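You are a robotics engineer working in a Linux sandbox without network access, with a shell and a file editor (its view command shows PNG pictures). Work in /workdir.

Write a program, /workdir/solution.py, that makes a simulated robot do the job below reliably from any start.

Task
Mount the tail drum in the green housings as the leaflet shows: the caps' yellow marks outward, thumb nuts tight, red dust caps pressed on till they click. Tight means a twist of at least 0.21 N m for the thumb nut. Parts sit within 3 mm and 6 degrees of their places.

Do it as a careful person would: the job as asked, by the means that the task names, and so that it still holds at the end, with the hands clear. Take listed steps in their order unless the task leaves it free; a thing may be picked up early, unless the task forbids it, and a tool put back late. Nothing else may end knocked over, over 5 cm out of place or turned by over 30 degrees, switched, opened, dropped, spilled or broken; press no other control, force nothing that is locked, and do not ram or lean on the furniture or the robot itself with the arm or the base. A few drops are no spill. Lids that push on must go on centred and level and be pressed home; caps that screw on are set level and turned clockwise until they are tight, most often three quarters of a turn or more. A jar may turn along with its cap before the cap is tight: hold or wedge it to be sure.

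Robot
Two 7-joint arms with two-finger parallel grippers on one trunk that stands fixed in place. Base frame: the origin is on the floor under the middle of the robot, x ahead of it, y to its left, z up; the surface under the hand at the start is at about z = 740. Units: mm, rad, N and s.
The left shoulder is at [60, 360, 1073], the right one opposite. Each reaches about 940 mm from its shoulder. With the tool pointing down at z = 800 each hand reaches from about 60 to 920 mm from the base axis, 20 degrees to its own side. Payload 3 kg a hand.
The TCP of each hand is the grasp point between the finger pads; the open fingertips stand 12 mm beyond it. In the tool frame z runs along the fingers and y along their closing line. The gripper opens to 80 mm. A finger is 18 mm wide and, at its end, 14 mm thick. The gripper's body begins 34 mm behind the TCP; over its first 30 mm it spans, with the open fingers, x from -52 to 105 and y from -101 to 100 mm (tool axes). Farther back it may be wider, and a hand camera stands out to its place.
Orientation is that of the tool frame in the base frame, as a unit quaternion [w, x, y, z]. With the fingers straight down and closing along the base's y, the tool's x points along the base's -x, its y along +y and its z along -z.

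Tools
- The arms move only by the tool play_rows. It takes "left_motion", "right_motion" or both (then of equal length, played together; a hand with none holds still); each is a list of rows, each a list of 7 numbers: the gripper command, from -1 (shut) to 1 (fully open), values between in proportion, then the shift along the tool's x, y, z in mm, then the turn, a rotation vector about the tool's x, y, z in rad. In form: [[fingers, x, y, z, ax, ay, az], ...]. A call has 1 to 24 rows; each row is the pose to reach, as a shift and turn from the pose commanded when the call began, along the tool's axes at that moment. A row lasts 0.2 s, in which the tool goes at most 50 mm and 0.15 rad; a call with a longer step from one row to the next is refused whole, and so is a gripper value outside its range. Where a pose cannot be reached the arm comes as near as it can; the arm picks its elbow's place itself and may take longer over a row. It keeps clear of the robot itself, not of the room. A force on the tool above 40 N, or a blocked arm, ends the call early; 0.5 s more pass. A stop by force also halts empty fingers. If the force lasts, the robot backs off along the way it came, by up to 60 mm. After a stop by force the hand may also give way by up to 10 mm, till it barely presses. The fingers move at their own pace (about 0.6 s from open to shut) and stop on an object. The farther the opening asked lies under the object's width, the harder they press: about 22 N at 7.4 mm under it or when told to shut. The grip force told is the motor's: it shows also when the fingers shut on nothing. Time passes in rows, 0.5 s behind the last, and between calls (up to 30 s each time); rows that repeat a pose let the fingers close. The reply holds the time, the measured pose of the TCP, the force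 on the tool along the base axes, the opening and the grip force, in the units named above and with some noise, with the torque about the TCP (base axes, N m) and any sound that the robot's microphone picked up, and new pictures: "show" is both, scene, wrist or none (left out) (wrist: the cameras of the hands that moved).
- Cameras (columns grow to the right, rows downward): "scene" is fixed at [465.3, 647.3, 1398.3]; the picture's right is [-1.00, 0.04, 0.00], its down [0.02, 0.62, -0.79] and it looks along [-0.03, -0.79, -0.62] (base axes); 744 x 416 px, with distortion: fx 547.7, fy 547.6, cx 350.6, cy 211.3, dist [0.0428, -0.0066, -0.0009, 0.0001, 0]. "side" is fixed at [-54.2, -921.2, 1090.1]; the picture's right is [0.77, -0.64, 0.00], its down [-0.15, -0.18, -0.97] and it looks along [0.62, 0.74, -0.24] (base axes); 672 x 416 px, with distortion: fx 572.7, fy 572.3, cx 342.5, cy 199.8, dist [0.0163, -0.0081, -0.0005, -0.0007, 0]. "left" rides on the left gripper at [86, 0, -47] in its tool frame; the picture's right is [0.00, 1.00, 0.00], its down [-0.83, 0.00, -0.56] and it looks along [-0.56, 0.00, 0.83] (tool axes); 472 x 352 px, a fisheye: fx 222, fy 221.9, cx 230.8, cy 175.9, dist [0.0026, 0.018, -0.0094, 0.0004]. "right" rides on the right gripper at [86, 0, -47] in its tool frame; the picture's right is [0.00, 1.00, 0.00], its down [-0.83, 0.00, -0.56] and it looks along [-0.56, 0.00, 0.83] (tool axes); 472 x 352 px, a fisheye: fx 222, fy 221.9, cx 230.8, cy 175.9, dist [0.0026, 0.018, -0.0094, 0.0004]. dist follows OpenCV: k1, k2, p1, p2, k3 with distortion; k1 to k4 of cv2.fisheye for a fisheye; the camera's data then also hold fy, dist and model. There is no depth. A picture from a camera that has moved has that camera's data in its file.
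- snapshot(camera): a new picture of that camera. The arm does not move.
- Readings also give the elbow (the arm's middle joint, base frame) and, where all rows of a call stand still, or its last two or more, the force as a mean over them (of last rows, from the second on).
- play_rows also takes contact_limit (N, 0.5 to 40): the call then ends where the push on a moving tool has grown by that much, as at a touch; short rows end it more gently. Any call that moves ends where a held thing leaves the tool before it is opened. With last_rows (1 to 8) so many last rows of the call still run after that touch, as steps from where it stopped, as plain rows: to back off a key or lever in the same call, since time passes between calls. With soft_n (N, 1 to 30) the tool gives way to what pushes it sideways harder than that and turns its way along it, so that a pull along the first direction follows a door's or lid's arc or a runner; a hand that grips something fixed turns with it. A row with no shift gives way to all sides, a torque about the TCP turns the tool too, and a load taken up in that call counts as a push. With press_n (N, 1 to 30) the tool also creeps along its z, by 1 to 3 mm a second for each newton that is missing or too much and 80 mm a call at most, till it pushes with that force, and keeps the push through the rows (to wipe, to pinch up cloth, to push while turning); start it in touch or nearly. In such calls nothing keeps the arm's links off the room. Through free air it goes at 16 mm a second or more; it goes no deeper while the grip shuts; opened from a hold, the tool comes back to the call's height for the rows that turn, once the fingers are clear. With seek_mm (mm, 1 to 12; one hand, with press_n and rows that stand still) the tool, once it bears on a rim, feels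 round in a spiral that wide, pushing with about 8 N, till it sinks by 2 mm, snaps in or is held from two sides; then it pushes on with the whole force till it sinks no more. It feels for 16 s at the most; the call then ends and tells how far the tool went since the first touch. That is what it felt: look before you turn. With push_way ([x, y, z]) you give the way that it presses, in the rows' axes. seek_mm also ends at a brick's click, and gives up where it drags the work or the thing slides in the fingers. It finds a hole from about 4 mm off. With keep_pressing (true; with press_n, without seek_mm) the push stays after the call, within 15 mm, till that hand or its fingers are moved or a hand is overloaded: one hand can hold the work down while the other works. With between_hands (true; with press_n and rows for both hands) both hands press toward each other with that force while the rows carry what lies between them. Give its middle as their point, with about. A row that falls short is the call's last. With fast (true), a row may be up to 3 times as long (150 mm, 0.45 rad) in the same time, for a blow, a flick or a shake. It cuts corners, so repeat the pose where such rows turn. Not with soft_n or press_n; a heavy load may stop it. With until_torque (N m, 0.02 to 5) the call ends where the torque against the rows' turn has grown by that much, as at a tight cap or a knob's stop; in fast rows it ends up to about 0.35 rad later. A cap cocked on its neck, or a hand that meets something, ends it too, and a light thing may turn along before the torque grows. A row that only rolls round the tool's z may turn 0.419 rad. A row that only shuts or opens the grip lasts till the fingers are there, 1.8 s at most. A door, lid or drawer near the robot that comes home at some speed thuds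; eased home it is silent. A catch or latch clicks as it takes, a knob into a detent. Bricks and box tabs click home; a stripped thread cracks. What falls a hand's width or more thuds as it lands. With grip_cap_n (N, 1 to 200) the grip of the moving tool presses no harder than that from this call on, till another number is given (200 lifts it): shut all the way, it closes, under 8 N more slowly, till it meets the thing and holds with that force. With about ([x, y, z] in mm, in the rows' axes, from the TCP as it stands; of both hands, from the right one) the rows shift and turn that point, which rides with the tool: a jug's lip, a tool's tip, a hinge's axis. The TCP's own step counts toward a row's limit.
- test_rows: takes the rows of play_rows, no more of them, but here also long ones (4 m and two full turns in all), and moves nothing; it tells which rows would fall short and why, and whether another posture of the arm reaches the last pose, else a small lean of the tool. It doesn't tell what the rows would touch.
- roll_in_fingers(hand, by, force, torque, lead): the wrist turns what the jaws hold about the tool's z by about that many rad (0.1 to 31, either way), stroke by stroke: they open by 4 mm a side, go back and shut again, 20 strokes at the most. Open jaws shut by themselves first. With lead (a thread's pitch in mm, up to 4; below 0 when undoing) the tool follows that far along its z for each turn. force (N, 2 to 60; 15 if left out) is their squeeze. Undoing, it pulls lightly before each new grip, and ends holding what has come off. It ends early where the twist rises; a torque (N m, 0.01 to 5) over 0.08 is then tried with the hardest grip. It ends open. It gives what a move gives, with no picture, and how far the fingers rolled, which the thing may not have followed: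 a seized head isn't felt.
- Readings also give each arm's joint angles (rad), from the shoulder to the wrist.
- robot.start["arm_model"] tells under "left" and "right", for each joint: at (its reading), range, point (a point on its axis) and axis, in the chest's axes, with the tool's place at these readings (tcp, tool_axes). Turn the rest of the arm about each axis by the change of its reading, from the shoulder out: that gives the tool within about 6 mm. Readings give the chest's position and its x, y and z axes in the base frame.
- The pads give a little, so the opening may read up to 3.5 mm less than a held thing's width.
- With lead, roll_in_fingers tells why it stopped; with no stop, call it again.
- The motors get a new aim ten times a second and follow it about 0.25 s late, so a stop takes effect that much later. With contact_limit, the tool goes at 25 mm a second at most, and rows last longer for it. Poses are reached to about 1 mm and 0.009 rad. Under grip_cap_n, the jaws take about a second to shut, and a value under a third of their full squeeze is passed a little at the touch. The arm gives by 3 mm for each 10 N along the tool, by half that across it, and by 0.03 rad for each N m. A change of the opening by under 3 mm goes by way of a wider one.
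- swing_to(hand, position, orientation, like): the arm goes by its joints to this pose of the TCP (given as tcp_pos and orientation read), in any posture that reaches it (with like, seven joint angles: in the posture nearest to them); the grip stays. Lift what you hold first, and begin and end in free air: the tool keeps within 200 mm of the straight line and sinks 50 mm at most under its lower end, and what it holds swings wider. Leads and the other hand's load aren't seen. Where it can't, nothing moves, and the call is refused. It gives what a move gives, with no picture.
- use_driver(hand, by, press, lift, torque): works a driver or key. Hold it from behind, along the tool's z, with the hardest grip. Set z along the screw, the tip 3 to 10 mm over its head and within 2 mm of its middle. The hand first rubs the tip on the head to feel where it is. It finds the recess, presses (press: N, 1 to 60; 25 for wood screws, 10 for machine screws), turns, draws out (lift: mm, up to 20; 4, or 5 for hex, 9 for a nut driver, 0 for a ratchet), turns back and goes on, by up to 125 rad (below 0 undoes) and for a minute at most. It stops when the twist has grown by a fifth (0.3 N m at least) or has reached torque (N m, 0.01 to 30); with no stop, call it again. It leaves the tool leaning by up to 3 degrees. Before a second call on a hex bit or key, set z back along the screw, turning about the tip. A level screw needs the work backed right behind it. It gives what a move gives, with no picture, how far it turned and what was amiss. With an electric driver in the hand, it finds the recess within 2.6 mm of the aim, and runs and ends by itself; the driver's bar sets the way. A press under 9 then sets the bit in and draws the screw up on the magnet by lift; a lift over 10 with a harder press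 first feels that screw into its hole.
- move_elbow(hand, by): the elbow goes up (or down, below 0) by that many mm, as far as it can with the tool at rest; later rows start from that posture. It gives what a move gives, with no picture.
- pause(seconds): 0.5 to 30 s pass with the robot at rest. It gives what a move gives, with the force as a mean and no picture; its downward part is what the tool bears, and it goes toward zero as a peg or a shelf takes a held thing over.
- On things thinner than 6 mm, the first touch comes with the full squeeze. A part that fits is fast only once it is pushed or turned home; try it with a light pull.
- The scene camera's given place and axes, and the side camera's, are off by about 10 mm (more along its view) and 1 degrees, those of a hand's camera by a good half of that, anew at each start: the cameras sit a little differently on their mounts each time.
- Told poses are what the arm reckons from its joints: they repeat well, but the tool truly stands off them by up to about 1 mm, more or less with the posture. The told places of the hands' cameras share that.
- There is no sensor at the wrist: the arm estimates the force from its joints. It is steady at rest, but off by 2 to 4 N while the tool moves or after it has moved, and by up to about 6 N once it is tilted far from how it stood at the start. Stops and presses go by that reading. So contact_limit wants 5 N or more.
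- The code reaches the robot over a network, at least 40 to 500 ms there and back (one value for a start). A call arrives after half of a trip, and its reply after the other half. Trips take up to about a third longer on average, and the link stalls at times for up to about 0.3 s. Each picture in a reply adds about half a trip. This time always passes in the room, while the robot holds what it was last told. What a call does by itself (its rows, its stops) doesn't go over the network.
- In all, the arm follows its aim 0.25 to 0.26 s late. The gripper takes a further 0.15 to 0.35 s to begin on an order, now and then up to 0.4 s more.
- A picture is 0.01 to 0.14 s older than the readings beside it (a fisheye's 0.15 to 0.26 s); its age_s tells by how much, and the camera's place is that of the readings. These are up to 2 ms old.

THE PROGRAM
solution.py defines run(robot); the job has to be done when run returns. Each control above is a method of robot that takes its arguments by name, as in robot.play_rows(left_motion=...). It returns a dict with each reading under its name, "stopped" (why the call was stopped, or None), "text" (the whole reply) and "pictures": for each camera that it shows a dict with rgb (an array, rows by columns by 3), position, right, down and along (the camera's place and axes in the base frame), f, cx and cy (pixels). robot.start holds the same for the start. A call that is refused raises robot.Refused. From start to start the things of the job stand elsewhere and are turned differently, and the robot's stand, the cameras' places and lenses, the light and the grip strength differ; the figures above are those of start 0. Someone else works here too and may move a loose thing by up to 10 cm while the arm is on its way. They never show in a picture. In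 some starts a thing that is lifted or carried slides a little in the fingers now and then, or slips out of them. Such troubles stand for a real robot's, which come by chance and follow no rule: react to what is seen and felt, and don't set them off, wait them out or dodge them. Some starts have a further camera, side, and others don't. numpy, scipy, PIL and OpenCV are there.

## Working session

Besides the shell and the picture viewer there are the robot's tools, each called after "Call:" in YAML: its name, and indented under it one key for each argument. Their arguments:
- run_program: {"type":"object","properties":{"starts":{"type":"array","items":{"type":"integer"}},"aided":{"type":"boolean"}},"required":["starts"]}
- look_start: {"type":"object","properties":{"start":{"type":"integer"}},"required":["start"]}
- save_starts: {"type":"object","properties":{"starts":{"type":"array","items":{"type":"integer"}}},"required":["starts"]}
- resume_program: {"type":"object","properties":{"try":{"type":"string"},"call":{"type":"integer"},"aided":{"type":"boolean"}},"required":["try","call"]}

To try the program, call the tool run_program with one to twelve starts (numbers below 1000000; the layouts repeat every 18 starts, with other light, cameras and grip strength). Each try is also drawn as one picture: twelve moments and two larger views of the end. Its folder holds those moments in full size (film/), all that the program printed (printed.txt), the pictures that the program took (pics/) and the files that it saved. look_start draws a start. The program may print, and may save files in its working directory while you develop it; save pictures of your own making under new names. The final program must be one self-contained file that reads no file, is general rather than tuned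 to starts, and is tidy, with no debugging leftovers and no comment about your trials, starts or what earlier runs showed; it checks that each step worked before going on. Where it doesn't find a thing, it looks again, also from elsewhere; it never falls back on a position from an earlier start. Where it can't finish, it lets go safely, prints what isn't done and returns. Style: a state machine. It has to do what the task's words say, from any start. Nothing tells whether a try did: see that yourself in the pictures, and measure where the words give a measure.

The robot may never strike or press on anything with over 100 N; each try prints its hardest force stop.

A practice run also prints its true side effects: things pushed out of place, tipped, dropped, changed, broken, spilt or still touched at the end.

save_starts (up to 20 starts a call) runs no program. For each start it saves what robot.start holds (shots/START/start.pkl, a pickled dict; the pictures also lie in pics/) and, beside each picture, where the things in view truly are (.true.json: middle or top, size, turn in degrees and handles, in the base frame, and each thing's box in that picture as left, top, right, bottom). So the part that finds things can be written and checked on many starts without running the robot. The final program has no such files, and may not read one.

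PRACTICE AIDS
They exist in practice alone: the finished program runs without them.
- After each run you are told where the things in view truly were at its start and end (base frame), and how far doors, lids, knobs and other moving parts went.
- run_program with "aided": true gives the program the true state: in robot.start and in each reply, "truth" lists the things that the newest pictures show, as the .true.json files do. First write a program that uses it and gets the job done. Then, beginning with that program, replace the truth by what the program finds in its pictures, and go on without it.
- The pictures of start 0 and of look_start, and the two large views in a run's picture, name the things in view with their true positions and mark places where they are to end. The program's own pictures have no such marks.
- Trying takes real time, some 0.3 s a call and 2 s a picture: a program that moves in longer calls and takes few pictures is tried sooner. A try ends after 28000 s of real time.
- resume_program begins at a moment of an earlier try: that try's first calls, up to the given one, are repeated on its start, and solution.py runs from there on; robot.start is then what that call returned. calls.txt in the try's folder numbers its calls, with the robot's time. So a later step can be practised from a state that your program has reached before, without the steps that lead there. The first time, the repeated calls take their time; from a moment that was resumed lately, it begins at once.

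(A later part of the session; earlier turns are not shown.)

```bash
cd /workdir && cat src/b_shapes.py; cat dv.py dv2.py kin.py
```

```text
# ---------------------------------------------------------------- shapes

class Shape:
    """A thing's sharp edges and the boxes and upright cylinders that fill it, in its own axes."""

    def __init__(self):
        self.points, self.tangents = np.zeros((0, 3)), np.zeros((0, 3))
        self.barrels, self.solids = [], []

    def _add(self, points, tangents):
        self.points = np.vstack([self.points, points])
        self.tangents = np.vstack([self.tangents, np.broadcast_to(tangents, points.shape)])
        return self

    def line(self, *corners):
        for a, b in zip(np.array(corners[:-1], float), np.array(corners[1:], float)):
            count = max(1, round(norm(b - a) / 2))
            self._add(a + np.outer((np.arange(count) + 0.5) / count, b - a), unit(b - a))
        return self

    def arc(self, centre, radius, u=EX, v=EY, start=0.0, end=2 * np.pi):
        count = max(6, round((end - start) * np.sqrt(radius) * 2.2))
        angle = start + (end - start) * (np.arange(count)[:, None] + 0.5) / count
        return self._add(np.array(centre) + radius * (np.cos(angle) * u + np.sin(angle) * v),
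                         np.cos(angle) * v - np.sin(angle) * u)

    def box(self, low, high):
        low, high = np.array(low, float), np.array(high, float)
        self.solids.append((False, (low + high) / 2, np.abs(high - low) / 2))
        return self

    def cylinder(self, radius, low, high, chamfer=0.0, at=(0, 0), rims=(0, 1)):
        self.barrels.append((np.array([*at, 0.0]), radius, low + chamfer + 0.5, high - chamfer - 0.5))
        self.solids.append((True, np.array([*at, (low + high) / 2]),
                            np.array([radius - chamfer / 2] * 2 + [(high - low - chamfer) / 2])))
        for rim in rims:
            self.arc([*at, (low + chamfer / 2, high - chamfer / 2)[rim]], radius - chamfer / 2)
        return self

    def ring(self, radius, *heights):
        for height in heights:
            self.arc([0, 0, height], radius)
        return self

    def blocks(self, eye, points, shrink=0.35):
        """Which points are hidden from the eye by this shape."""
        hidden = np.zeros(len(points), bool)
        way = points - eye
        way = np.where(np.abs(way) < 1e-9, 1e-9, way)
        for is_round, centre, half in self.solids:
            origin, half = eye - centre, half - shrink
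            near, far = (-half * np.sign(way) - origin) / way, (half * np.sign(way) - origin) / way
            if is_round:
                a, b = (way[:, :2] ** 2).sum(1), way[:, :2] @ origin[:2]
                square = b * b - a * (origin[:2] @ origin[:2] - half[0] ** 2)
                root = np.sqrt(np.maximum(square, 0))
                near[:, 0], far[:, 0] = (-b - root) / a, (-b + root) / a
            hidden |= np.maximum(near.max(1), 0) < np.minimum(far.min(1), 1)
        return hidden

    def edges(self, eye):
        """Points and tangents of the edges and outlines that the shape shows to the eye."""
        points, tangents = [self.points], [self.tangents]
        for at, radius, low, high in self.barrels:
            distance = norm((eye - at)[:2])
            if distance > radius * 1.05:
                heights = np.linspace(low, high, max(3, round((high - low) / 1.5)))
                for side in (-1, 1):
                    foot = at + radius * level(heading(eye - at) + side * np.arccos(radius / distance))
                    points.append(foot + np.outer(heights, EZ))
                    tangents.append(np.tile(EZ, (len(heights), 1)))
        points, tangents = np.vstack(points), np.vstack(tangents)
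        shown = ~self.blocks(eye, points)
        return points[shown], tangents[shown]

    @cached_property
    def cloud(self):
        """Points that fill the shape, about 4 mm apart."""
        clouds = []
        for is_round, centre, half in self.solids:
            steps = [np.linspace(-h, h, int(h / 2) + 2) for h in half]
            grid = np.stack(np.meshgrid(*steps), -1).reshape(-1, 3)
            if is_round:
                grid[:, :2] *= (half[0] / np.maximum(np.hypot(grid[:, 0], grid[:, 1]), half[0]))[:, None]
            clouds.append(grid + centre)
        return np.vstack(clouds)

    @cached_property
    def bounds(self):
        return self.cloud.min(0), self.cloud.max(0)

    @cached_property
    def core(self):
        """Some sixty points spread through the shape, a little inside its skin."""
        cloud = self.cloud
        picked, distance = [], np.linalg.norm(cloud - cloud.mean(0), axis=1)
        for _ in range(60):
            picked.append(cloud[distance.argmax()])
            distance = np.minimum(distance, np.linalg.norm(cloud - picked[-1], axis=1))
        return picked - 1.2 * unit(picked - cloud.mean(0))

    def gap(self, points):
        """Each point's distance from the shape, below zero inside it."""
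        gaps = []
        for is_round, centre, half in self.solids:
            over = np.abs(points - centre) - half
            if is_round:
                over = np.stack([np.linalg.norm((points - centre)[..., :2], axis=-1) - half[0], over[..., 2]], -1)
            gaps.append(np.linalg.norm(np.maximum(over, 0), axis=-1) + np.minimum(over.max(-1), 0))
        return np.min(gaps, 0)


def shown_edges(shape, pose, view, screens=()):
    """The shape's edges in the base frame that are in the picture and behind no screen."""
    points, tangents = shape.edges(pose.inv(view.pose.p))
    points, tangents = pose(points), tangents @ pose.R.T
    shown = view.shows(points)
    for other, place in screens:
        shown &= ~other.blocks(place.inv(view.pose.p), place.inv(points), shrink=-0.8)
    return points[shown], tangents[shown]


def seek_edges(view, points, tangents, reach):
    """For each point: the image normal, the offset along it of the best edge nearby, its strength."""
    pixels = view.project(points)
    along = unit(view.project(points + 0.2 * tangents) - pixels)
    normal = along[:, ::-1] * [-1, 1]
    offsets = np.arange(-reach - 1, reach + 1.01, 0.5)
    spots = pixels[:, None] + offsets[:, None] * normal[:, None]
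    profile = sum(sample(view.opponent, spots + k * along[:, None]) for k in (-1, 0, 1)) / 3
    slope = np.linalg.norm(profile[:, 2:] - profile[:, :-2], axis=-1)
    inner = slope[:, 1:-1]
    strength = inner / (profile[:, 2:-2, 0] + 60)
    peak = (inner >= slope[:, :-2]) & (inner > slope[:, 2:])
    merit = peak * np.tanh(strength / 0.12) * np.exp(-0.5 * (offsets[2:-2] / (0.6 * reach)) ** 2)
    rows, best = np.arange(len(points)), merit.argmax(1)
    before, top, after = (slope[rows, best + k] for k in range(3))
    fine = 0.25 * (after - before) / np.maximum(2 * top - before - after, 1e-3)
    return normal, offsets[2:-2][best] + np.clip(fine, -0.3, 0.3), strength[rows, best] * peak[rows, best]


@dataclass
class Fit:
    """A fitted pose; support is the share of the expected edges that lie where they should."""
    pose: Pose
    support: float
    count: int


def fit(shape, guess, views, spread, axes=np.eye(3), screens=(), reaches=(5, 4, 3, 2, 1.5, 1.5)):
    """Moves the shape onto the edges in the pictures.

    spread holds how far the guess may be off along (mm) and about (degrees) the given axes.
    """
    frame = np.kron(np.eye(2), axes)
    prior = frame @ np.diag(1 / (np.array(spread, float) * np.repeat([1, DEG], 3)) ** 2) @ frame.T
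    pose, support, count = guess, 0.0, 0
    for reach in reaches:
        slopes, offsets, trusts = [], [], []
        for view in views:
            points, tangents = shown_edges(shape, pose, view, screens)
            if len(points) < 8:
                continue
            normal, offset, strength = seek_edges(view, points, tangents, reach)
            pixels = view.project(points)
            pull = np.stack([((view.project(points + 0.1 * e) - pixels) * normal).sum(1) for e in np.eye(3)], 1) * 10
            slopes.append(np.hstack([pull, np.cross(points - pose.p, pull)]))
            offsets.append(offset)
            trusts.append(np.tanh(strength / 0.06) ** 2)
        if not slopes:
            return Fit(guess, 0.0, 0)
        slope, offset, trust = np.vstack(slopes), np.concatenate(offsets), np.concatenate(trusts)
        count = len(offset)
        moved = np.concatenate([pose.p - guess.p, rotvec_of(pose.R @ guess.R.T)])
        step = np.zeros(6)
        for _ in range(4):
            weight = trust / (1 + ((offset - slope @ step) / (0.35 * reach)) ** 2) ** 2 * 4 / max(1, count / 60)
            step = np.linalg.solve(slope.T * weight @ slope + prior, slope.T * weight @ offset - prior @ moved)
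        support = float(np.mean(trust * np.exp(-0.5 * ((offset - slope @ step) / 0.8) ** 2)))
        pose = pose.nudged(step)
    return Fit(pose, support, count)
# dev helpers
import pickle,sys,time,glob
def load(g,upto='z'):
    for f in sorted(glob.glob('/workdir/src/*.py')):
        if f.split('/')[-1][0]<=upto: exec(compile(open(f).read(),f,'exec'),g)
    g['np'].set_printoptions(precision=2,suppress=True,linewidth=170)
from mont import mont
def R_of(q): return Rotation.from_quat([q[1],q[2],q[3],q[0]]).as_matrix()
def overlay(view,items,zoom=None,size=420,gam=0.8):
    """items: (shape,pose); zoom: (centre3d, half mm)"""
    im=(255*(view.rgb/255)**gam).astype(np.uint8)[:,:,::-1]
    if zoom is not None:
        c=view.project(zoom[0]); h=zoom[1]*222/norm(np.array(zoom[0])-view.pose.p); s=size/(2*h); o=c-h; W=H=size
    else: s=size/352; o=np.zeros(2); W,H=int(472*s),size
    im=cv2.warpAffine(im,np.array([[s,0,-o[0]*s],[0,s,-o[1]*s]]),(W,H),flags=cv2.INTER_CUBIC)
    for k,(sh,po) in enumerate(items):
        P,_=shown_edges(sh,po,view)
        for q in (view.project(P)-o)*s: cv2.circle(im,(int(q[0]*8),int(q[1]*8)),7,[(255,255,0),(255,0,255),(0,255,0),(0,0,255)][k%4],-1,cv2.LINE_AA,3)
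    return im
def views0():
    sys.path.insert(0,'/workdir')
    V,_=pickle.load(open('/workdir/v/views0.pkl','rb')); out=[]
    for v in V:
        w=View(v.pic); w.pose=Pose(v.p,v.R); out.append(w)
    return out
def shapefit(make,p0,guess,views,spread,axes=np.eye(3),step=0.2,rounds=4):
    """fit shape parameters together with the pose (dev)"""
    p=np.array(p0,float); pose=guess
    for r in range(rounds):
        pose=fit(make(*p),pose if r else guess,views,spread,axes).pose
        sh=make(*p); J=[];O=[];T=[]
        from scipy.spatial import cKDTree
        for v in views:
            P,Tn=shown_edges(sh,pose,v)
            if len(P)<8: continue
            n,o,s=seek_edges(v,P,Tn,2.5); px=v.project(P); cols=[]
            for k in range(len(p)):
                q=p.copy(); q[k]+=0.02; P2,_=shown_edges(make(*q),pose,v)
                d,i=cKDTree(P2).query(P); cols.append(np.where(d<0.1,((v.project(P2[i])-px)*n).sum(1)/0.02,0))
            pull=np.stack([((v.project(P+0.1*e)-px)*n).sum(1) for e in np.eye(3)],1)*10
            J.append(np.hstack([np.array(cols).T,pull@axes,np.cross(P-pose.p,pull)@axes*DEG])); O.append(o); T.append(np.tanh(s/.06)**2)
        J=np.vstack(J);O=np.concatenate(O);T=np.concatenate(T); x=np.zeros(J.shape[1])
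        pr=np.diag(np.concatenate([np.full(len(p),.3),10/np.array(spread,float)**2]))
        for _ in range(5):
            w=T/(1+((O-J@x)/.8)**2)**2; x=np.linalg.solve(J.T*w@J+pr,J.T*w@O)
        p+=x[:len(p)]
    f=fit(make(*p),pose,views,spread,axes)
    return p,f
def loadrun(d):
    d=d if '/' in d else glob.glob('/workdir/runs/'+d)[-1]
    L=pickle.load(open(d+'/log.pkl','rb')); V=[]
    for n,l in enumerate(L['views']):
        v=View.__new__(View); v.rgb=cv2.imdecode(l['jpg'],1).astype(np.float32); v.n=n; v.side=l['side']; v.call=l['call']; v.width=l['width']
        v.told,v.pose,v.tool=Pose(*l['told']),Pose(*l['pose']),Pose(*l['tool']); v.focal,v.centre,v.dist=l['focal'],l['centre'],l['dist']
        v.screens=[(hand_shape(l['width']),v.tool)]; V.append(v)
    return L,V
def shape_of(n): return BASE if n=='base' else SHAPES.get(n)
def show(d,idx,cols=3,size=460,zoom=None):
    L,V=loadrun(d); ims=[]
    for i in idx:
        i%=len(V)
        N=[n for n in L['notes'] if i in n[1] and shape_of(n[0])]
        last={}
        for n in N: last[n[0],tuple((n[3][0]/15).round())]=n
        items=[(shape_of(n[0]),Pose(*n[3])) for n in last.values()]
        im=overlay(V[i],items,(items[-1][1].p,zoom) if zoom and items else None,size)
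        cv2.putText(im,f'{i} {V[i].side[0]} c{V[i].call} '+' '.join('%s %.2f'%(n[0],n[4]) for n in last.values()),(3,14),0,0.45,(0,255,255),1); ims.append(im)
    mont(ims,'/workdir/v/a.png',cols)
KIND={'tail drum':'drum','drum shaft':'shaft','brass spacer':'spacer','ball bearing':'bearing','end disc':'disc','housing cap':'cap','thumb nut':'nut','dust cap':'dust cap'}
def truth_pose(t):
    k=KIND[t['name']]; c=np.array(t['centre'],float)
    if k=='cap': return Pose(c-[0,0,23],turn(EZ*(t['yaw']-90)*DEG))
    if k in('nut','dust cap') or (k=='bearing' and c[2]<756): return Pose(c)
    return Pose.along(c,level(t['yaw']*DEG))
def dataset(i,tags=('high',)):
    d=glob.glob(f'/workdir/runs/00[56]_start{i}')[0]; cal=pickle.load(open('/workdir/v/cal.pkl','rb')); V=[]
    for l in pickle.load(open(d+'/log.pkl','rb')):
        if l['tag'] in tags:
            h=l['cam']; v=View(l['pic']); x=cal[d[9:],h]; v.pose=v.told@Pose(x[:3],turn(x[3:]/100)); v.side=h
            v.tool=Pose(l['last'][h+'_tcp_pos'],R_of(l['last'][h+'_orientation'])); v.screens=[(hand_shape(80),v.tool)]; V.append(v)
    return V,[(KIND[t['name']],truth_pose(t)) for t in pickle.load(open('/workdir/v/truth.pkl','rb'))[i]]
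from dv import *; load(globals())
from scipy.optimize import least_squares
M=pickle.load(open('shots/0/start.pkl','rb'))['arm_model']
def fk(side,q):
    m=M[side]; T=Pose()
    for a,p,d in zip(m['axis'],m['point'],np.array(q)-m['at']):
        R=turn(unit(np.array(a))*d); T=T@Pose(np.array(p)-R@p,R)
    return Pose([0,0,1073])@T@Pose(m['tcp'],np.array(m['tool_axes']).T)
def ik(side,goal,like,w=None):
    lo,hi=np.array(M[side]['range']).T; w=np.ones(7) if w is None else np.array(w)
    def f(q):
        T=fk(side,q); return np.concatenate([T.p-goal.p,300*rotvec_of(T.R@goal.R.T),w*(q-like)])
    r=least_squares(f,np.clip(like,lo+.01,hi-.01),bounds=(lo,hi)); return r.x.round(2),round(norm(r.fun[:6]),1)
if __name__=='__main__':
    np.set_printoptions(suppress=True)
    for x in (510,600):
        print(ik('left',Pose([x,0,985],down(0,0,-np.pi/2)),[-.2,.35,.6,2.2,1,1.5,0],[3,3,3,.1,.1,.1,.1]))
        print(ik('left',Pose([x,0,985],down(0,0,-np.pi/2)),[-.2,.35,.6,2.2,-1,1.5,0],[3,3,3,.1,.1,.1,.1]))
    print(ik('left',Pose([380,450,1010],down(-20*DEG)),[0,-.2,0,2.4,0,1,0]))
    print(ik('left',Pose([510,-131,790],down(-90*DEG)),[0.5,.5,0,2,0,1,0]))
    for y in range(0,360,45): print(y,ik('left',Pose([279,357,768],down(y*DEG)),[0,-.5,0,2.8,1.2,1,0]),ik('left',Pose([279,357,768],down(y*DEG)),[0,-.5,0,2.8,-1.2,1,0]))
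```

```bash
cd /workdir && ls && wc -l src/*.py && cat build.py && cat hook.py && cat dev.py
```

```text
ba0.py
base0.py
br.py
build.py
cal1.py
dev.py
dv.py
dv2.py
e1.py
ed.py
exp0.py
exp1.py
exp10.py
exp11.py
exp2.py
exp3.py
exp4.py
exp5.py
exp6.py
exp7.py
exp9.py
hook.py
kin.py
lay.py
lay2.py
lc.py
m1.py
m2.py
m3.py
m4.py
m5.py
m6.py
m7.py
mont.py
ortho.py
pics
plan.py
q.py
runs
s1.py
s2.py
s3.py
sh.py
shots
showlog.py
solution.py
src
src_bak1
src_bak2
src_bak3
src_bak4
src_bak5
src_bak6
start0
td.py
td.sh
td2.py
tg.py
tmp1.py
tmp2.py
v
vis0.py
   205 src/a_vision.py
   183 src/b_shapes.py
    76 src/c_parts.py
    88 src/d_calib.py
   215 src/e_find.py
   308 src/f_arm.py
   183 src/g_bench.py
   212 src/h_hands.py
   223 src/i_drum.py
   279 src/j_mount.py
   201 src/k_job.py
  2173 total
import glob,sys
# build.py [extra dev files...]  -> solution.py ; 'final' leaves the dev hooks out
args=sys.argv[1:]
upto='z'
if args and len(args[0])==1: upto=args.pop(0)
s=''.join(open(f).read() for f in sorted(glob.glob('/workdir/src/*.py')) if f.split('/')[-1][0]<=upto)
for a in args: s+='\n\n'+open(a).read()
open('/workdir/solution.py','w').write(s); compile(s,'solution.py','exec'); print(len(s.splitlines()),'lines')
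# ---- development hooks
import pickle, time, traceback
np.set_printoptions(precision=2,suppress=True,linewidth=170)
LOG={'views':[],'notes':[],'calls':0}
def pz(p): return (p.p.copy(),p.R.copy())
_look=Arm.look
def look(self):
    new=self.sighting[0] is not self.link.reply
    v=_look(self)
    if new:
        v.n=len(LOG['views'])
        LOG['views'].append(dict(side=self.side,call=LOG['calls'],jpg=cv2.imencode('.png',v.rgb.astype(np.uint8))[1],told=pz(v.told),pose=pz(v.pose),tool=pz(v.tool),width=self.width,focal=v.focal,centre=v.centre,dist=v.dist))
    return v
Arm.look=look
_call=Link.call
def call(self,control,**a):
    r=_call(self,control,**a)
    extra=[l for l in r['text'].split('\n') if l and not l.startswith(('left_','right_','time_s','chest','left joints','right joints','pictures','stops so far'))]
    if r['stopped'] or extra or control=='swing_to': print('   [%d t%.0f]'%(LOG['calls'],r['time_s']),control,(r['stopped'] or '').replace('the force on the tool changed by as much as was asked','TOUCH').split(';')[0],[e[:200] for e in extra if not r['stopped'] or r['stopped'] not in e])
    return r
Link.call=call
_fit=fit
def fit(shape,guess,views,*a,**k):
    f=_fit(shape,guess,views,*a,**k)
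    name=[n for n,s in SHAPES.items() if s is shape] or ['base' if shape is BASE else '?']
    if LOG.get('on',True): LOG['notes'].append((name[0],[getattr(v,'n',-1) for v in views],pz(guess),pz(f.pose),f.support,f.count))
    return f
def save(): pickle.dump(LOG,open('log.pkl','wb'))
_ch=Arm.check_hold
def check_hold(self,view,screens=()):
    k=self.held.pose; LOG['on']=False; h=_ch(self,view,screens); LOG['on']=True
    r=fit(self.held.shape,view.tool@h,[View.bare(view)],[2.5,1,2.5,.3,3,.5],view.tool.R,screens,reaches=(2,1.5)); f=view.tool.inv@r.pose
    if self.held.kind!='drum' or k is not self.held.pose: print('   hold v%d'%view.n,self.held.kind,'SLID' if k is not self.held.pose else '',k.p,'firm',h.p-k.p,'free',f.p-k.p,'ax',(h.axis*np.sign(h.axis@k.axis)-k.axis)/DEG,'%.2f'%r.support)
    return h
Arm.check_hold=check_hold
import copy
def bare(v): w=copy.copy(v); w.screens=v.screens[:1]; return w
View.bare=staticmethod(bare)
_pick=Hands.pick
def pick(self,g):
    p=g.part.pose; ok=_pick(self,g); print('pick',g.arm.side,g.part.kind,'cost %.1f'%g.cost,ok,g.part.pose.p,'moved',g.part.pose.p-p.p,'merit %.2f'%g.part.merit,'w',g.arm.width,g.arm.held and g.arm.held.pose.p,'t%.0f'%self.link.reply['time_s']); return ok
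Hands.pick=pick
import io,os
class Counting:
    def __init__(s,r): s.r=r; s.n=0
    def __getattr__(s,k):
        v=getattr(s.r,k)
        if k in('start','Refused'): return v
        def f(**a):
            s.n+=1; LOG['calls']=s.n; return v(**a)
        return f
def named():
    d={('g',k):v for k,v in globals().items() if isinstance(v,(type,Shape)) and getattr(v,'__module__','')==Pose.__module__}
    d.update({('s',k):v for k,v in SHAPES.items()}); d.update({('t',k):v for k,v in TRAYS.items()}); d['robot',]=LOG['robot']; return d
View.__getstate__=lambda s:{k:(v.astype(np.uint8) if k=='rgb' else v) for k,v in s.__dict__.items() if k not in('opponent','tints','clear','bare_wood')}
def _ss(s,d): s.__dict__.update(d); s.rgb=s.rgb.astype(np.float32)
View.__setstate__=_ss
def checkpoint(name,obj):
    ids={id(v):k for k,v in named().items()}
    class P(pickle.Pickler):
        def persistent_id(s,o): return ids.get(id(o)) or (('reply',) if isinstance(o,dict) and 'time_s' in o else None)
    P(open('ck_%d.pkl'%LOG['robot'].n,'wb')).dump(obj)
def restore(path):
    d=named(); d['reply',]=LOG['robot'].start
    class U(pickle.Unpickler):
        def persistent_load(s,k): return d[k]
    LOG['robot'].n=int(path.split('_')[-1][:-4])
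    o=U(open(path,'rb')).load()
    H=o[0] if isinstance(o,tuple) else o
    H=getattr(H,'hands',H)
    for a in H.arms: a.sighting=None,None
    return o
_run=globals().get('run')
def run(robot):
    LOG['robot']=Counting(robot)
    try: globals().get('main',_run)(LOG['robot'])
    except Exception: traceback.print_exc(file=__import__('sys').stdout)
    LOG.pop('robot'); save(); print(' '*3000)
# ---- development prints and checkpoints
def wrap_(cls,name,after):
    old=getattr(cls,name)
    def f(self,*a,**k):
        r=old(self,*a,**k); after(self,r,*a,**k); return r
    f.__name__=name; setattr(cls,name,f)
def T_(H): return H.link.reply['time_s']
wrap_(Site,'look_at',lambda s,r,*a,**k: print('   base v%d'%s.views[-1].n,s.bench.base.p,'%.2f'%(heading(s.bench.base.R[:,0])/DEG),'%.2f'%LOG['notes'][-1][4],len(s.views)))
wrap_(Site,'lower',lambda s,r,*a,**k: print('   lowered',s.arm.held.kind,'%.1f'%s.height()))
wrap_(Site,'find',lambda s,r,seat,*a,**k: print('   find v%d'%s.views[-1].n,seat,r,'%.2f'%LOG['notes'][-1][4]))
_lk=likeness; CC=[]
def likeness(a,b): r=_lk(a,b); CC.append(r); return r
wrap_(Stack,'near_end_shift',lambda s,r: print('   near v%d'%s.holder.look().n,r,'shaft %.1f'%s.shaft))
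def ts(s,r,b): print('   tip v%d'%s.holder.look().n,r,'%.2f@%d'%(max(CC),np.argmax(CC)-6)); CC.clear()
wrap_(Stack,'tip_stayed',ts)
wrap_(Arm,'can_go',lambda s,r,g: r or print('UNREACHABLE',s.side,g[-1].p.round(),re.sub(r'.*hand would fall short: row[ 0-9,]*|\(1 is at the shoulder\)','',LOG['asked'])[:200]))
wrap_(Arm,'swing',lambda s,r,*a: print('   SWING',s.side,s.pose.p,s.reading('joint angles')))
wrap_(Link,'ask',lambda s,r,*a,**k: LOG.__setitem__('asked',r.get('text','')))
wrap_(Stack,'note_miss',lambda s,r: print('MISS',s.feeder.held.kind,s.misses))
wrap_(Stack,'aim',lambda s,r,*a: print('   aim mismatch',s.mismatch))
wrap_(Stack,'thread',lambda s,r,*a: print('   rings',{k:round(float(v),1) for k,v in s.rings.items()}))
wrap_(Hands,'put_down',lambda s,r,*a: print('FERRY put down',s.bench.loose[-1].kind,s.bench.loose[-1].pose.p))
wrap_(Hands,'calibrate',lambda s,r,*a: print('calib',[a.camera_error.p for a in s.arms]))
_ts=Bench.take_stock
def take_stock(s,*a):
    LOG['on']=False; _ts(s,*a); LOG['on']=True
    print('stock',s.base.p,' '.join('%s(%d,%d,%d)%.2f'%(p.kind,*p.pose.p,p.merit) for p in s.loose))
Bench.take_stock=take_stock
_fa=Bench.find_again
def find_again(s,p,v):
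    LOG['on']=False; r=_fa(s,p,v); LOG['on']=True; print('AGAIN',p.kind,p.pose.p,'->',r and (r.pose.p,r.pose.axis,round(r.merit,2))); return r
Bench.find_again=find_again
def truth_(H): return ' '.join('%s(%d,%d,%d|%d,%s)'%(t['name'].split()[-1],*t['centre'],t['yaw'],t.get('tilt')) for t in H.link.reply.get('truth',[]))
def job_run(self,state=State.SURVEY):
    while state is not State.END:
        print('STATE',state.name,'t%.0f'%T_(self.hands),'call',LOG['robot'].n,'j',[[round(x,1) for x in a.reading('joint angles')[:3]] for a in self.hands.arms])
        if state is not State.SURVEY: checkpoint(state.name,(self.hands,self,state))
        try: state=self.states[state]() or self.due()
        except Trouble as trouble:
            print(f"TROUBLE While {state.value}: {trouble}.",'t%.0f'%T_(self.hands),'call',LOG['robot'].n,'views',len(LOG['views'])); print('   truth',truth_(self.hands))
            state=self.after_trouble(state)
Job.run=job_run
_fe=Arm.feel
def feel(s,goal,force=TOUCH,look=False,slack=3.0):
    v=_fe(s,goal,force,look,slack)
    if slack==5: print('   pushed short %.1f'%(norm(goal.p-s.pose.p)-2))
    return v
Arm.feel=feel
RESUME=None
def main(robot):
    if RESUME:
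        H,J,state=restore(RESUME); J.run(state)
    else: Job(robot).run()
```

```bash
cd /workdir && cat src/a_vision.py src/b_shapes.py src/c_parts.py
```

```text
"""Mounts the conveyor tail drum in its housings with two arms and the hand cameras."""
import itertools
import re
from contextlib import suppress
from dataclasses import dataclass
from enum import Enum
from functools import cached_property, lru_cache

import cv2
import numpy as np
from scipy import ndimage
from scipy.optimize import least_squares
from scipy.spatial import cKDTree
from scipy.spatial.transform import Rotation

DEG = np.pi / 180
EX, EY, EZ = np.eye(3)
HANDS = ("left", "right")
BENCH = 740.0


# ---------------------------------------------------------------- geometry

def unit(v):
    v = np.asarray(v, float)
    return v / (np.linalg.norm(v, axis=-1, keepdims=True) + 1e-12)


def norm(v):
    return float(np.linalg.norm(v))


def turn(rotvec):
    return cv2.Rodrigues(np.asarray(rotvec, float))[0]


def rotvec_of(matrix):
    return Rotation.from_matrix(matrix).as_rotvec()


def ramp(value, zero, one):
    return np.clip((value - zero) / (one - zero), 0, 1)


def wrap(angle):
    return (angle + np.pi) % (2 * np.pi) - np.pi


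def heading(v):
    return float(np.arctan2(v[1], v[0]))


def level(angle):
    return np.array([np.cos(angle), np.sin(angle), 0.0])


def turn_between(a, b):
    """The smallest rotation that takes direction a to direction b."""
    axis = np.cross(a, b)
    return turn(unit(axis) * np.arctan2(norm(axis), np.dot(a, b)))


class Pose:
    """A rigid placement: rotation R and position p."""

    def __init__(self, p=(0, 0, 0), R=np.eye(3)):
        self.p, self.R = np.array(p, float), np.array(R, float)

    def __matmul__(self, other):
        return Pose(self.p + self.R @ other.p, self.R @ other.R)

    def __call__(self, points):
        return np.asarray(points, float) @ self.R.T + self.p

    @property
    def inv(self):
        return Pose(-self.R.T @ self.p, self.R.T)

    @property
    def axis(self):
        return self.R[:, 2]

    def shifted(self, by):
        return Pose(self.p + by, self.R)

    def nudged(self, step):
        """Shifted by step[:3] and turned by step[3:] about its own origin (outer axes)."""
        return Pose(self.p + step[:3], turn(step[3:]) @ self.R)

    def near(self, other, millimetres, degrees):
        return norm(self.p - other.p) < millimetres and norm(rotvec_of(self.R @ other.R.T)) < degrees * DEG

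    @staticmethod
    def along(p, axis):
        """The pose with its z along the axis and its x level."""
        z = unit(axis)
        x = unit(np.cross(EZ, z)) if abs(z[2]) < 0.99 else unit(np.cross(EY, z))
        return Pose(p, np.column_stack([x, np.cross(z, x), z]))


# ---------------------------------------------------------------- pictures

class View:
    """A fisheye picture of a hand camera, with the poses of the camera and of its tool."""

    def __init__(self, picture):
        self.rgb = np.asarray(picture["rgb"], np.float32)
        u, _, vt = np.linalg.svd(np.array([picture[k] for k in ("right", "down", "along")]).T)
        self.told = self.pose = Pose(picture["position"], u @ vt)
        self.focal = np.array([picture["f"], picture["fy"]])
        self.centre = np.array([picture["cx"], picture["cy"]])
        self.dist = np.array(picture["dist"], float)
        self.tool = None
        self.screens = []

    @cached_property
    def opponent(self):
        """Brightness and two colour differences, in which edges are sought."""
        mix = np.array([[0.3, 0.5, 0.2], [1.5, -1.5, 0], [0.6, 0.6, -1.2]], np.float32)
        return cv2.GaussianBlur(self.rgb, (0, 0), 0.6) @ mix.T

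    @cached_property
    def tints(self):
        """How well each pixel matches each material, judged against the bench's own colour."""
        log = np.log(cv2.GaussianBlur(self.rgb, (0, 0), 0.7) + 6)
        tone = np.stack([log[..., 0] - log[..., 1], log[..., 1] - log[..., 2], log[..., 1]], -1)
        wood = np.array([0.24, 0.39, 4.84], np.float32)
        for width in (0.14, 0.08):
            near = (np.abs(tone - wood) < [width, 1.4 * width, 1]).all(-1)
            if near.mean() > 0.03:
                wood = np.median(tone[near], 0)
        red, yellow, light = np.moveaxis(tone - wood, -1, 0)
        grey = ramp(np.hypot(red + 0.2, yellow + 0.33), 0.24, 0.13)
        glare = ramp(self.rgb[..., :2].min(-1), 225, 245)
        return {
            "wood": ramp(np.hypot(red, 0.7 * (yellow - 0.02)), 0.17, 0.09),
            "brass": np.maximum(ramp(yellow - 1.3 * red, 0.1, 0.24) * ramp(red, -0.3, -0.2), 0.8 * glare),
            "grey": grey,
            "black": grey * ramp(light, -0.15, -0.45),
            "steel": np.maximum(grey, ramp(red, 0.1, 0.2) * ramp(red - yellow, 0.55, 0.35) * ramp(yellow - 1.3 * red, 0.1, 0)),
            "green": ramp(red, -0.27, -0.38) * ramp(yellow, -0.55, -0.42),
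            "blue": ramp(yellow, -0.45, -0.62) * ramp(red, -0.18, -0.3),
            "red": ramp(red, 0.25, 0.45) * ramp(red - yellow, 0.3, 0.5),
        }

    def shows(self, points):
        """Which points are in the picture and not behind the hand."""
        flat = points.reshape(-1, 3)
        shown = self.inside(self.project(flat))
        for shape, place in self.screens:
            shown[shown] = ~shape.blocks(place.inv(self.pose.p), place.inv(flat[shown]), shrink=-0.8)
        return shown.reshape(points.shape[:-1])

    @cached_property
    def clear(self):
        """A map that is 1 where the picture shows the room and not the hand."""
        rows, columns = self.rgb.shape[:2]
        pixels = np.stack(np.meshgrid(np.arange(0.5, columns, 2), np.arange(0.5, rows, 2)), -1)
        return cv2.resize(self.shows(self.pose(self.rays(pixels) * 200)).astype(np.float32), (columns, rows))

    @cached_property
    def bare_wood(self):
        return self.tints["wood"] * self.clear

    def _stretch(self, angle):
        a, k = angle * angle, self.dist
        return 1 + a * (k[0] + a * (k[1] + a * (k[2] + a * k[3])))

    def project(self, points):
        q = (np.asarray(points, float) - self.pose.p) @ self.pose.R
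        radius = np.hypot(q[..., 0], q[..., 1]) + 1e-9
        angle = np.minimum(np.arctan2(radius, q[..., 2]), 1.45)
        return q[..., :2] * (angle * self._stretch(angle) / radius)[..., None] * self.focal + self.centre

    def rays(self, pixels):
        """Unit rays in the camera's own axes."""
        m = (np.asarray(pixels, float) - self.centre) / self.focal
        radius = np.linalg.norm(m, axis=-1) + 1e-12
        angle = radius
        for _ in range(5):
            angle = radius / self._stretch(angle)
        return np.concatenate([m * (np.sin(angle) / radius)[..., None], np.cos(angle)[..., None]], -1)

    def inside(self, pixels, margin=3):
        rows, columns = self.rgb.shape[:2]
        u, v = pixels[..., 0], pixels[..., 1]
        return ((u > margin) & (u < columns - 1 - margin) & (v > margin) & (v < rows - 1 - margin)
                & (np.hypot(u - self.centre[0], v - self.centre[1]) < 1.03 * self.focal[0] - margin))


def sample(image, pixels, how=cv2.INTER_LINEAR):
    """The image's values at pixel positions of any shape."""
    shape = pixels.shape[:-1]
    flat = pixels.reshape(-1, 2).astype(np.float32)
    width = 256
    padded = np.zeros((-(-max(len(flat), 1) // width) * width, 2), np.float32)
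    padded[:len(flat)] = flat
    values = cv2.remap(image, padded.reshape(-1, width, 2), None, how, borderMode=cv2.BORDER_REPLICATE)
    return values.reshape(-1, *image.shape[2:])[:len(flat)].reshape(*shape, *image.shape[2:])


def on_plane(camera, rays, height):
    """Where rays (in the camera's axes) meet the level plane at this height."""
    way = rays @ camera.R.T
    return camera.p + way * ((height - camera.p[2]) / np.minimum(way[..., 2], -1e-3))[..., None]


# ---------------------------------------------------------------- shapes

class Shape:
    """A thing's sharp edges and the boxes and upright cylinders that fill it, in its own axes."""

    def __init__(self):
        self.points, self.tangents = np.zeros((0, 3)), np.zeros((0, 3))
        self.barrels, self.solids = [], []

    def _add(self, points, tangents):
        self.points = np.vstack([self.points, points])
        self.tangents = np.vstack([self.tangents, np.broadcast_to(tangents, points.shape)])
        return self

    def line(self, *corners):
        for a, b in zip(np.array(corners[:-1], float), np.array(corners[1:], float)):
            count = max(1, round(norm(b - a) / 2))
            self._add(a + np.outer((np.arange(count) + 0.5) / count, b - a), unit(b - a))
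        return self

    def arc(self, centre, radius, u=EX, v=EY, start=0.0, end=2 * np.pi):
        count = max(6, round((end - start) * np.sqrt(radius) * 2.2))
        angle = start + (end - start) * (np.arange(count)[:, None] + 0.5) / count
        return self._add(np.array(centre) + radius * (np.cos(angle) * u + np.sin(angle) * v),
                         np.cos(angle) * v - np.sin(angle) * u)

    def box(self, low, high):
        low, high = np.array(low, float), np.array(high, float)
        self.solids.append((False, (low + high) / 2, np.abs(high - low) / 2))
        return self

    def cylinder(self, radius, low, high, chamfer=0.0, at=(0, 0), rims=(0, 1)):
        self.barrels.append((np.array([*at, 0.0]), radius, low + chamfer + 0.5, high - chamfer - 0.5))
        self.solids.append((True, np.array([*at, (low + high) / 2]),
                            np.array([radius - chamfer / 2] * 2 + [(high - low - chamfer) / 2])))
        for rim in rims:
            self.arc([*at, (low + chamfer / 2, high - chamfer / 2)[rim]], radius - chamfer / 2)
        return self

    def ring(self, radius, *heights):
        for height in heights:
            self.arc([0, 0, height], radius)
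        return self

    def blocks(self, eye, points, shrink=0.35):
        """Which points are hidden from the eye by this shape."""
        hidden = np.zeros(len(points), bool)
        way = points - eye
        way = np.where(np.abs(way) < 1e-9, 1e-9, way)
        for is_round, centre, half in self.solids:
            origin, half = eye - centre, half - shrink
            near, far = (-half * np.sign(way) - origin) / way, (half * np.sign(way) - origin) / way
            if is_round:
                a, b = (way[:, :2] ** 2).sum(1), way[:, :2] @ origin[:2]
                square = b * b - a * (origin[:2] @ origin[:2] - half[0] ** 2)
                root = np.sqrt(np.maximum(square, 0))
                near[:, 0], far[:, 0] = (-b - root) / a, (-b + root) / a
            hidden |= np.maximum(near.max(1), 0) < np.minimum(far.min(1), 1)
        return hidden

    def edges(self, eye):
        """Points and tangents of the edges and outlines that the shape shows to the eye."""
        points, tangents = [self.points], [self.tangents]
        for at, radius, low, high in self.barrels:
            distance = norm((eye - at)[:2])
            if distance > radius * 1.05:
                heights = np.linspace(low, high, max(3, round((high - low) / 1.5)))
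                for side in (-1, 1):
                    foot = at + radius * level(heading(eye - at) + side * np.arccos(radius / distance))
                    points.append(foot + np.outer(heights, EZ))
                    tangents.append(np.tile(EZ, (len(heights), 1)))
        points, tangents = np.vstack(points), np.vstack(tangents)
        shown = ~self.blocks(eye, points)
        return points[shown], tangents[shown]

    @cached_property
    def cloud(self):
        """Points that fill the shape, about 4 mm apart."""
        clouds = []
        for is_round, centre, half in self.solids:
            steps = [np.linspace(-h, h, int(h / 2) + 2) for h in half]
            grid = np.stack(np.meshgrid(*steps), -1).reshape(-1, 3)
            if is_round:
                grid[:, :2] *= (half[0] / np.maximum(np.hypot(grid[:, 0], grid[:, 1]), half[0]))[:, None]
            clouds.append(grid + centre)
        return np.vstack(clouds)

    @cached_property
    def bounds(self):
        return self.cloud.min(0), self.cloud.max(0)

    @cached_property
    def core(self):
        """Some sixty points spread through the shape, a little inside its skin."""
        cloud = self.cloud
        picked, distance = [], np.linalg.norm(cloud - cloud.mean(0), axis=1)
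        for _ in range(60):
            picked.append(cloud[distance.argmax()])
            distance = np.minimum(distance, np.linalg.norm(cloud - picked[-1], axis=1))
        return picked - 1.2 * unit(picked - cloud.mean(0))

    def gap(self, points):
        """Each point's distance from the shape, below zero inside it."""
        gaps = []
        for is_round, centre, half in self.solids:
            over = np.abs(points - centre) - half
            if is_round:
                over = np.stack([np.linalg.norm((points - centre)[..., :2], axis=-1) - half[0], over[..., 2]], -1)
            gaps.append(np.linalg.norm(np.maximum(over, 0), axis=-1) + np.minimum(over.max(-1), 0))
        return np.min(gaps, 0)


def shown_edges(shape, pose, view, screens=()):
    """The shape's edges in the base frame that are in the picture and behind no screen."""
    points, tangents = shape.edges(pose.inv(view.pose.p))
    points, tangents = pose(points), tangents @ pose.R.T
    shown = view.shows(points)
    for other, place in screens:
        shown &= ~other.blocks(place.inv(view.pose.p), place.inv(points), shrink=-0.8)
    return points[shown], tangents[shown]


def seek_edges(view, points, tangents, reach):
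    """For each point: the image normal, the offset along it of the best edge nearby, its strength."""
    pixels = view.project(points)
    along = unit(view.project(points + 0.2 * tangents) - pixels)
    normal = along[:, ::-1] * [-1, 1]
    offsets = np.arange(-reach - 1, reach + 1.01, 0.5)
    spots = pixels[:, None] + offsets[:, None] * normal[:, None]
    profile = sum(sample(view.opponent, spots + k * along[:, None]) for k in (-1, 0, 1)) / 3
    slope = np.linalg.norm(profile[:, 2:] - profile[:, :-2], axis=-1)
    inner = slope[:, 1:-1]
    strength = inner / (profile[:, 2:-2, 0] + 60)
    peak = (inner >= slope[:, :-2]) & (inner > slope[:, 2:])
    merit = peak * np.tanh(strength / 0.12) * np.exp(-0.5 * (offsets[2:-2] / (0.6 * reach)) ** 2)
    rows, best = np.arange(len(points)), merit.argmax(1)
    before, top, after = (slope[rows, best + k] for k in range(3))
    fine = 0.25 * (after - before) / np.maximum(2 * top - before - after, 1e-3)
    return normal, offsets[2:-2][best] + np.clip(fine, -0.3, 0.3), strength[rows, best] * peak[rows, best]


@dataclass
class Fit:
    """A fitted pose; support is the share of the expected edges that lie where they should."""
    pose: Pose
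    support: float
    count: int


def fit(shape, guess, views, spread, axes=np.eye(3), screens=(), reaches=(5, 4, 3, 2, 1.5, 1.5)):
    """Moves the shape onto the edges in the pictures.

    spread holds how far the guess may be off along (mm) and about (degrees) the given axes.
    """
    frame = np.kron(np.eye(2), axes)
    prior = frame @ np.diag(1 / (np.array(spread, float) * np.repeat([1, DEG], 3)) ** 2) @ frame.T
    pose, support, count = guess, 0.0, 0
    for reach in reaches:
        slopes, offsets, trusts = [], [], []
        for view in views:
            points, tangents = shown_edges(shape, pose, view, screens)
            if len(points) < 8:
                continue
            normal, offset, strength = seek_edges(view, points, tangents, reach)
            pixels = view.project(points)
            pull = np.stack([((view.project(points + 0.1 * e) - pixels) * normal).sum(1) for e in np.eye(3)], 1) * 10
            slopes.append(np.hstack([pull, np.cross(points - pose.p, pull)]))
            offsets.append(offset)
            trusts.append(np.tanh(strength / 0.06) ** 2)
        if not slopes:
            return Fit(guess, 0.0, 0)
        slope, offset, trust = np.vstack(slopes), np.concatenate(offsets), np.concatenate(trusts)
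        count = len(offset)
        moved = np.concatenate([pose.p - guess.p, rotvec_of(pose.R @ guess.R.T)])
        step = np.zeros(6)
        for _ in range(4):
            weight = trust / (1 + ((offset - slope @ step) / (0.35 * reach)) ** 2) ** 2 * 4 / max(1, count / 60)
            step = np.linalg.solve(slope.T * weight @ slope + prior, slope.T * weight @ offset - prior @ moved)
        support = float(np.mean(trust * np.exp(-0.5 * ((offset - slope @ step) / 0.8) ** 2)))
        pose = pose.nudged(step)
    return Fit(pose, support, count)


# ---------------------------------------------------------------- the parts of the kit

AXIS_HEIGHT = 44.0                  # of the drum's axis and the housings' tops, over the bench
HOUSING_Y, STUD_X, STUD_TOP = 75.8, 46.0, 37.5
GROOVE_Y = 83.3
FLANGE, NIPPLE_TOP = 22.0, 45.5     # over the cap's foot


def base_shape():
    """The plate with both housings; the origin is the middle of the drum's axis, which is y."""
    shape, floor = Shape(), -38.0
    inner, outer = HOUSING_Y - 16, HOUSING_Y + 16
    shape.box([-70, -115, -AXIS_HEIGHT], [70, 115, floor])
    shape.line(*[[70 * a, 115 * b, floor] for a, b in ((1, 1), (1, -1), (-1, -1), (-1, 1), (1, 1))])
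    outline = ((58, inner), (13.7, inner), (13.7, 64), (20.2, 64), (20.2, 79), (23.2, 79), (23.2, 87.6),
               (20.2, 87.6), (20.2, outer), (58, outer), (58, inner))
    for b in (-1, 1):
        shape.box([-58, b * inner, floor], [58, b * outer, -23.2])
        for radius, y in ((13.7, inner), (13.7, 64), (20.2, 79), (20.2, 87.6), (20.2, outer)):
            shape.arc([0, b * y, 0], radius, EX, -EZ, 0, np.pi)
        for y in (inner, outer):
            shape.line([-58, b * y, 0], [-58, b * y, floor], [58, b * y, floor], [58, b * y, 0])
        for a in (-1, 1):
            shape.box([a * 20.2, b * inner, floor], [a * 58, b * outer, 0])
            shape.line(*[[a * x, b * y, 0] for x, y in outline])
            shape.line([a * 58, b * inner, floor], [a * 58, b * outer, floor])
            shape.cylinder(4, 0, STUD_TOP, 0.8, at=(a * STUD_X, b * HOUSING_Y), rims=(1,))
    return shape


def cap_shape():
    """A housing cap; the origin is the middle of its foot, the yellow marks are on its +y side."""
    shape, hump = Shape(), 31.0
    start = np.arcsin(FLANGE / hump)
    waist = hump * np.cos(start)
    for a in (-1, 1):
        shape.box([a * 20, -16, 0], [a * 58, 16, FLANGE]).arc([a * STUD_X, 0, FLANGE], 4.55)
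        shape.line(*[[a * x, y, FLANGE] for x, y in ((waist, -16), (58, -16), (58, 16), (waist, 16), (waist, -16))])
        shape.line([a * 21, -16, 0], [a * 58, -16, 0], [a * 58, 16, 0], [a * 21, 16, 0])
        shape.line([a * 58, 11.5, FLANGE], [a * 25, 11.5, FLANGE], [a * 25, 16, FLANGE])
        shape.arc([0, a * 16, 0], hump, EX, EZ, start, np.pi - start)
        for y in (-16, 16):
            shape.line([a * 58, y, 0], [a * 58, y, FLANGE])
    shape.box([-21, -16, 14], [21, 16, 22.5]).box([-13, -16, 20], [13, 16, 28.5])
    return shape.cylinder(3.1, 36, NIPPLE_TOP, 1, rims=(1,))


def hand_shape(opening):
    """The gripper in its tool's axes."""
    shape, gap = Shape(), opening / 2
    for side in (-1, 1):
        for thick, near, far, low, high in ((9, 0, 14, -10, 12), (9, 3, 19, -17, -9), (10, 8, 26, -25, -16),
                                            (12, 14, 32, -36, -24)):
            shape.box([-thick, side * (gap + near), low], [thick, side * (gap + far), high])
    return shape.box([-33, -101, -34], [33, 101, -110]).box([-52, -35, -34], [33, 35, -110])


CAMERA_BODY = Shape().box([30, -32, -34], [105, 32, -85])
BASE = base_shape()
LEAFLET = Shape().box([0, -212, 0], [120, 212, 300]).line([0, -212, 300], [0, -212, 0], [0, 212, 0], [0, 212, 300])
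LEAFLET_LEAN = 28 * DEG
SIZES = {"drum": (28, 38.2), "shaft": (8, 78), "spacer": (13, 12.5), "bearing": (20, 7), "disc": (23, 4),
         "cap": (58, 16), "nut": (14, 7.5), "dust cap": (7, 8)}     # radius and half length
SHAPES = {
    "drum": Shape().cylinder(28, -38.2, 38.2, 2).ring(22.3, -38.2, 38.2).ring(8, -38.2, 38.2),
    "shaft": Shape().cylinder(8, -78, 78, 1.4, rims=()).ring(8, -76, 76).ring(6.8, -78, 78),
    "spacer": Shape().cylinder(13, -12.5, 12.5, 1.2, rims=()).ring(13, -11.3, 11.3).ring(11.8, -12.5, 12.5)
    .ring(9.4, -12.5, 12.5),
    "bearing": Shape().cylinder(20, -7, 7, 0.75).ring(16.7, -7, 7).ring(11.35, -7, 7).ring(9.25, -7, 7),
    "disc": Shape().cylinder(22.7, -4, 4),
    "cap": cap_shape(),
    "nut": Shape().cylinder(14, -2.5, 7.5, 0.6).ring(4.45, 7.5).cylinder(8, -7.5, -2.5, rims=(0,)),
    "dust cap": Shape().cylinder(6.9, -8, 6).cylinder(4.5, 6, 8, rims=(1,)),
}
```

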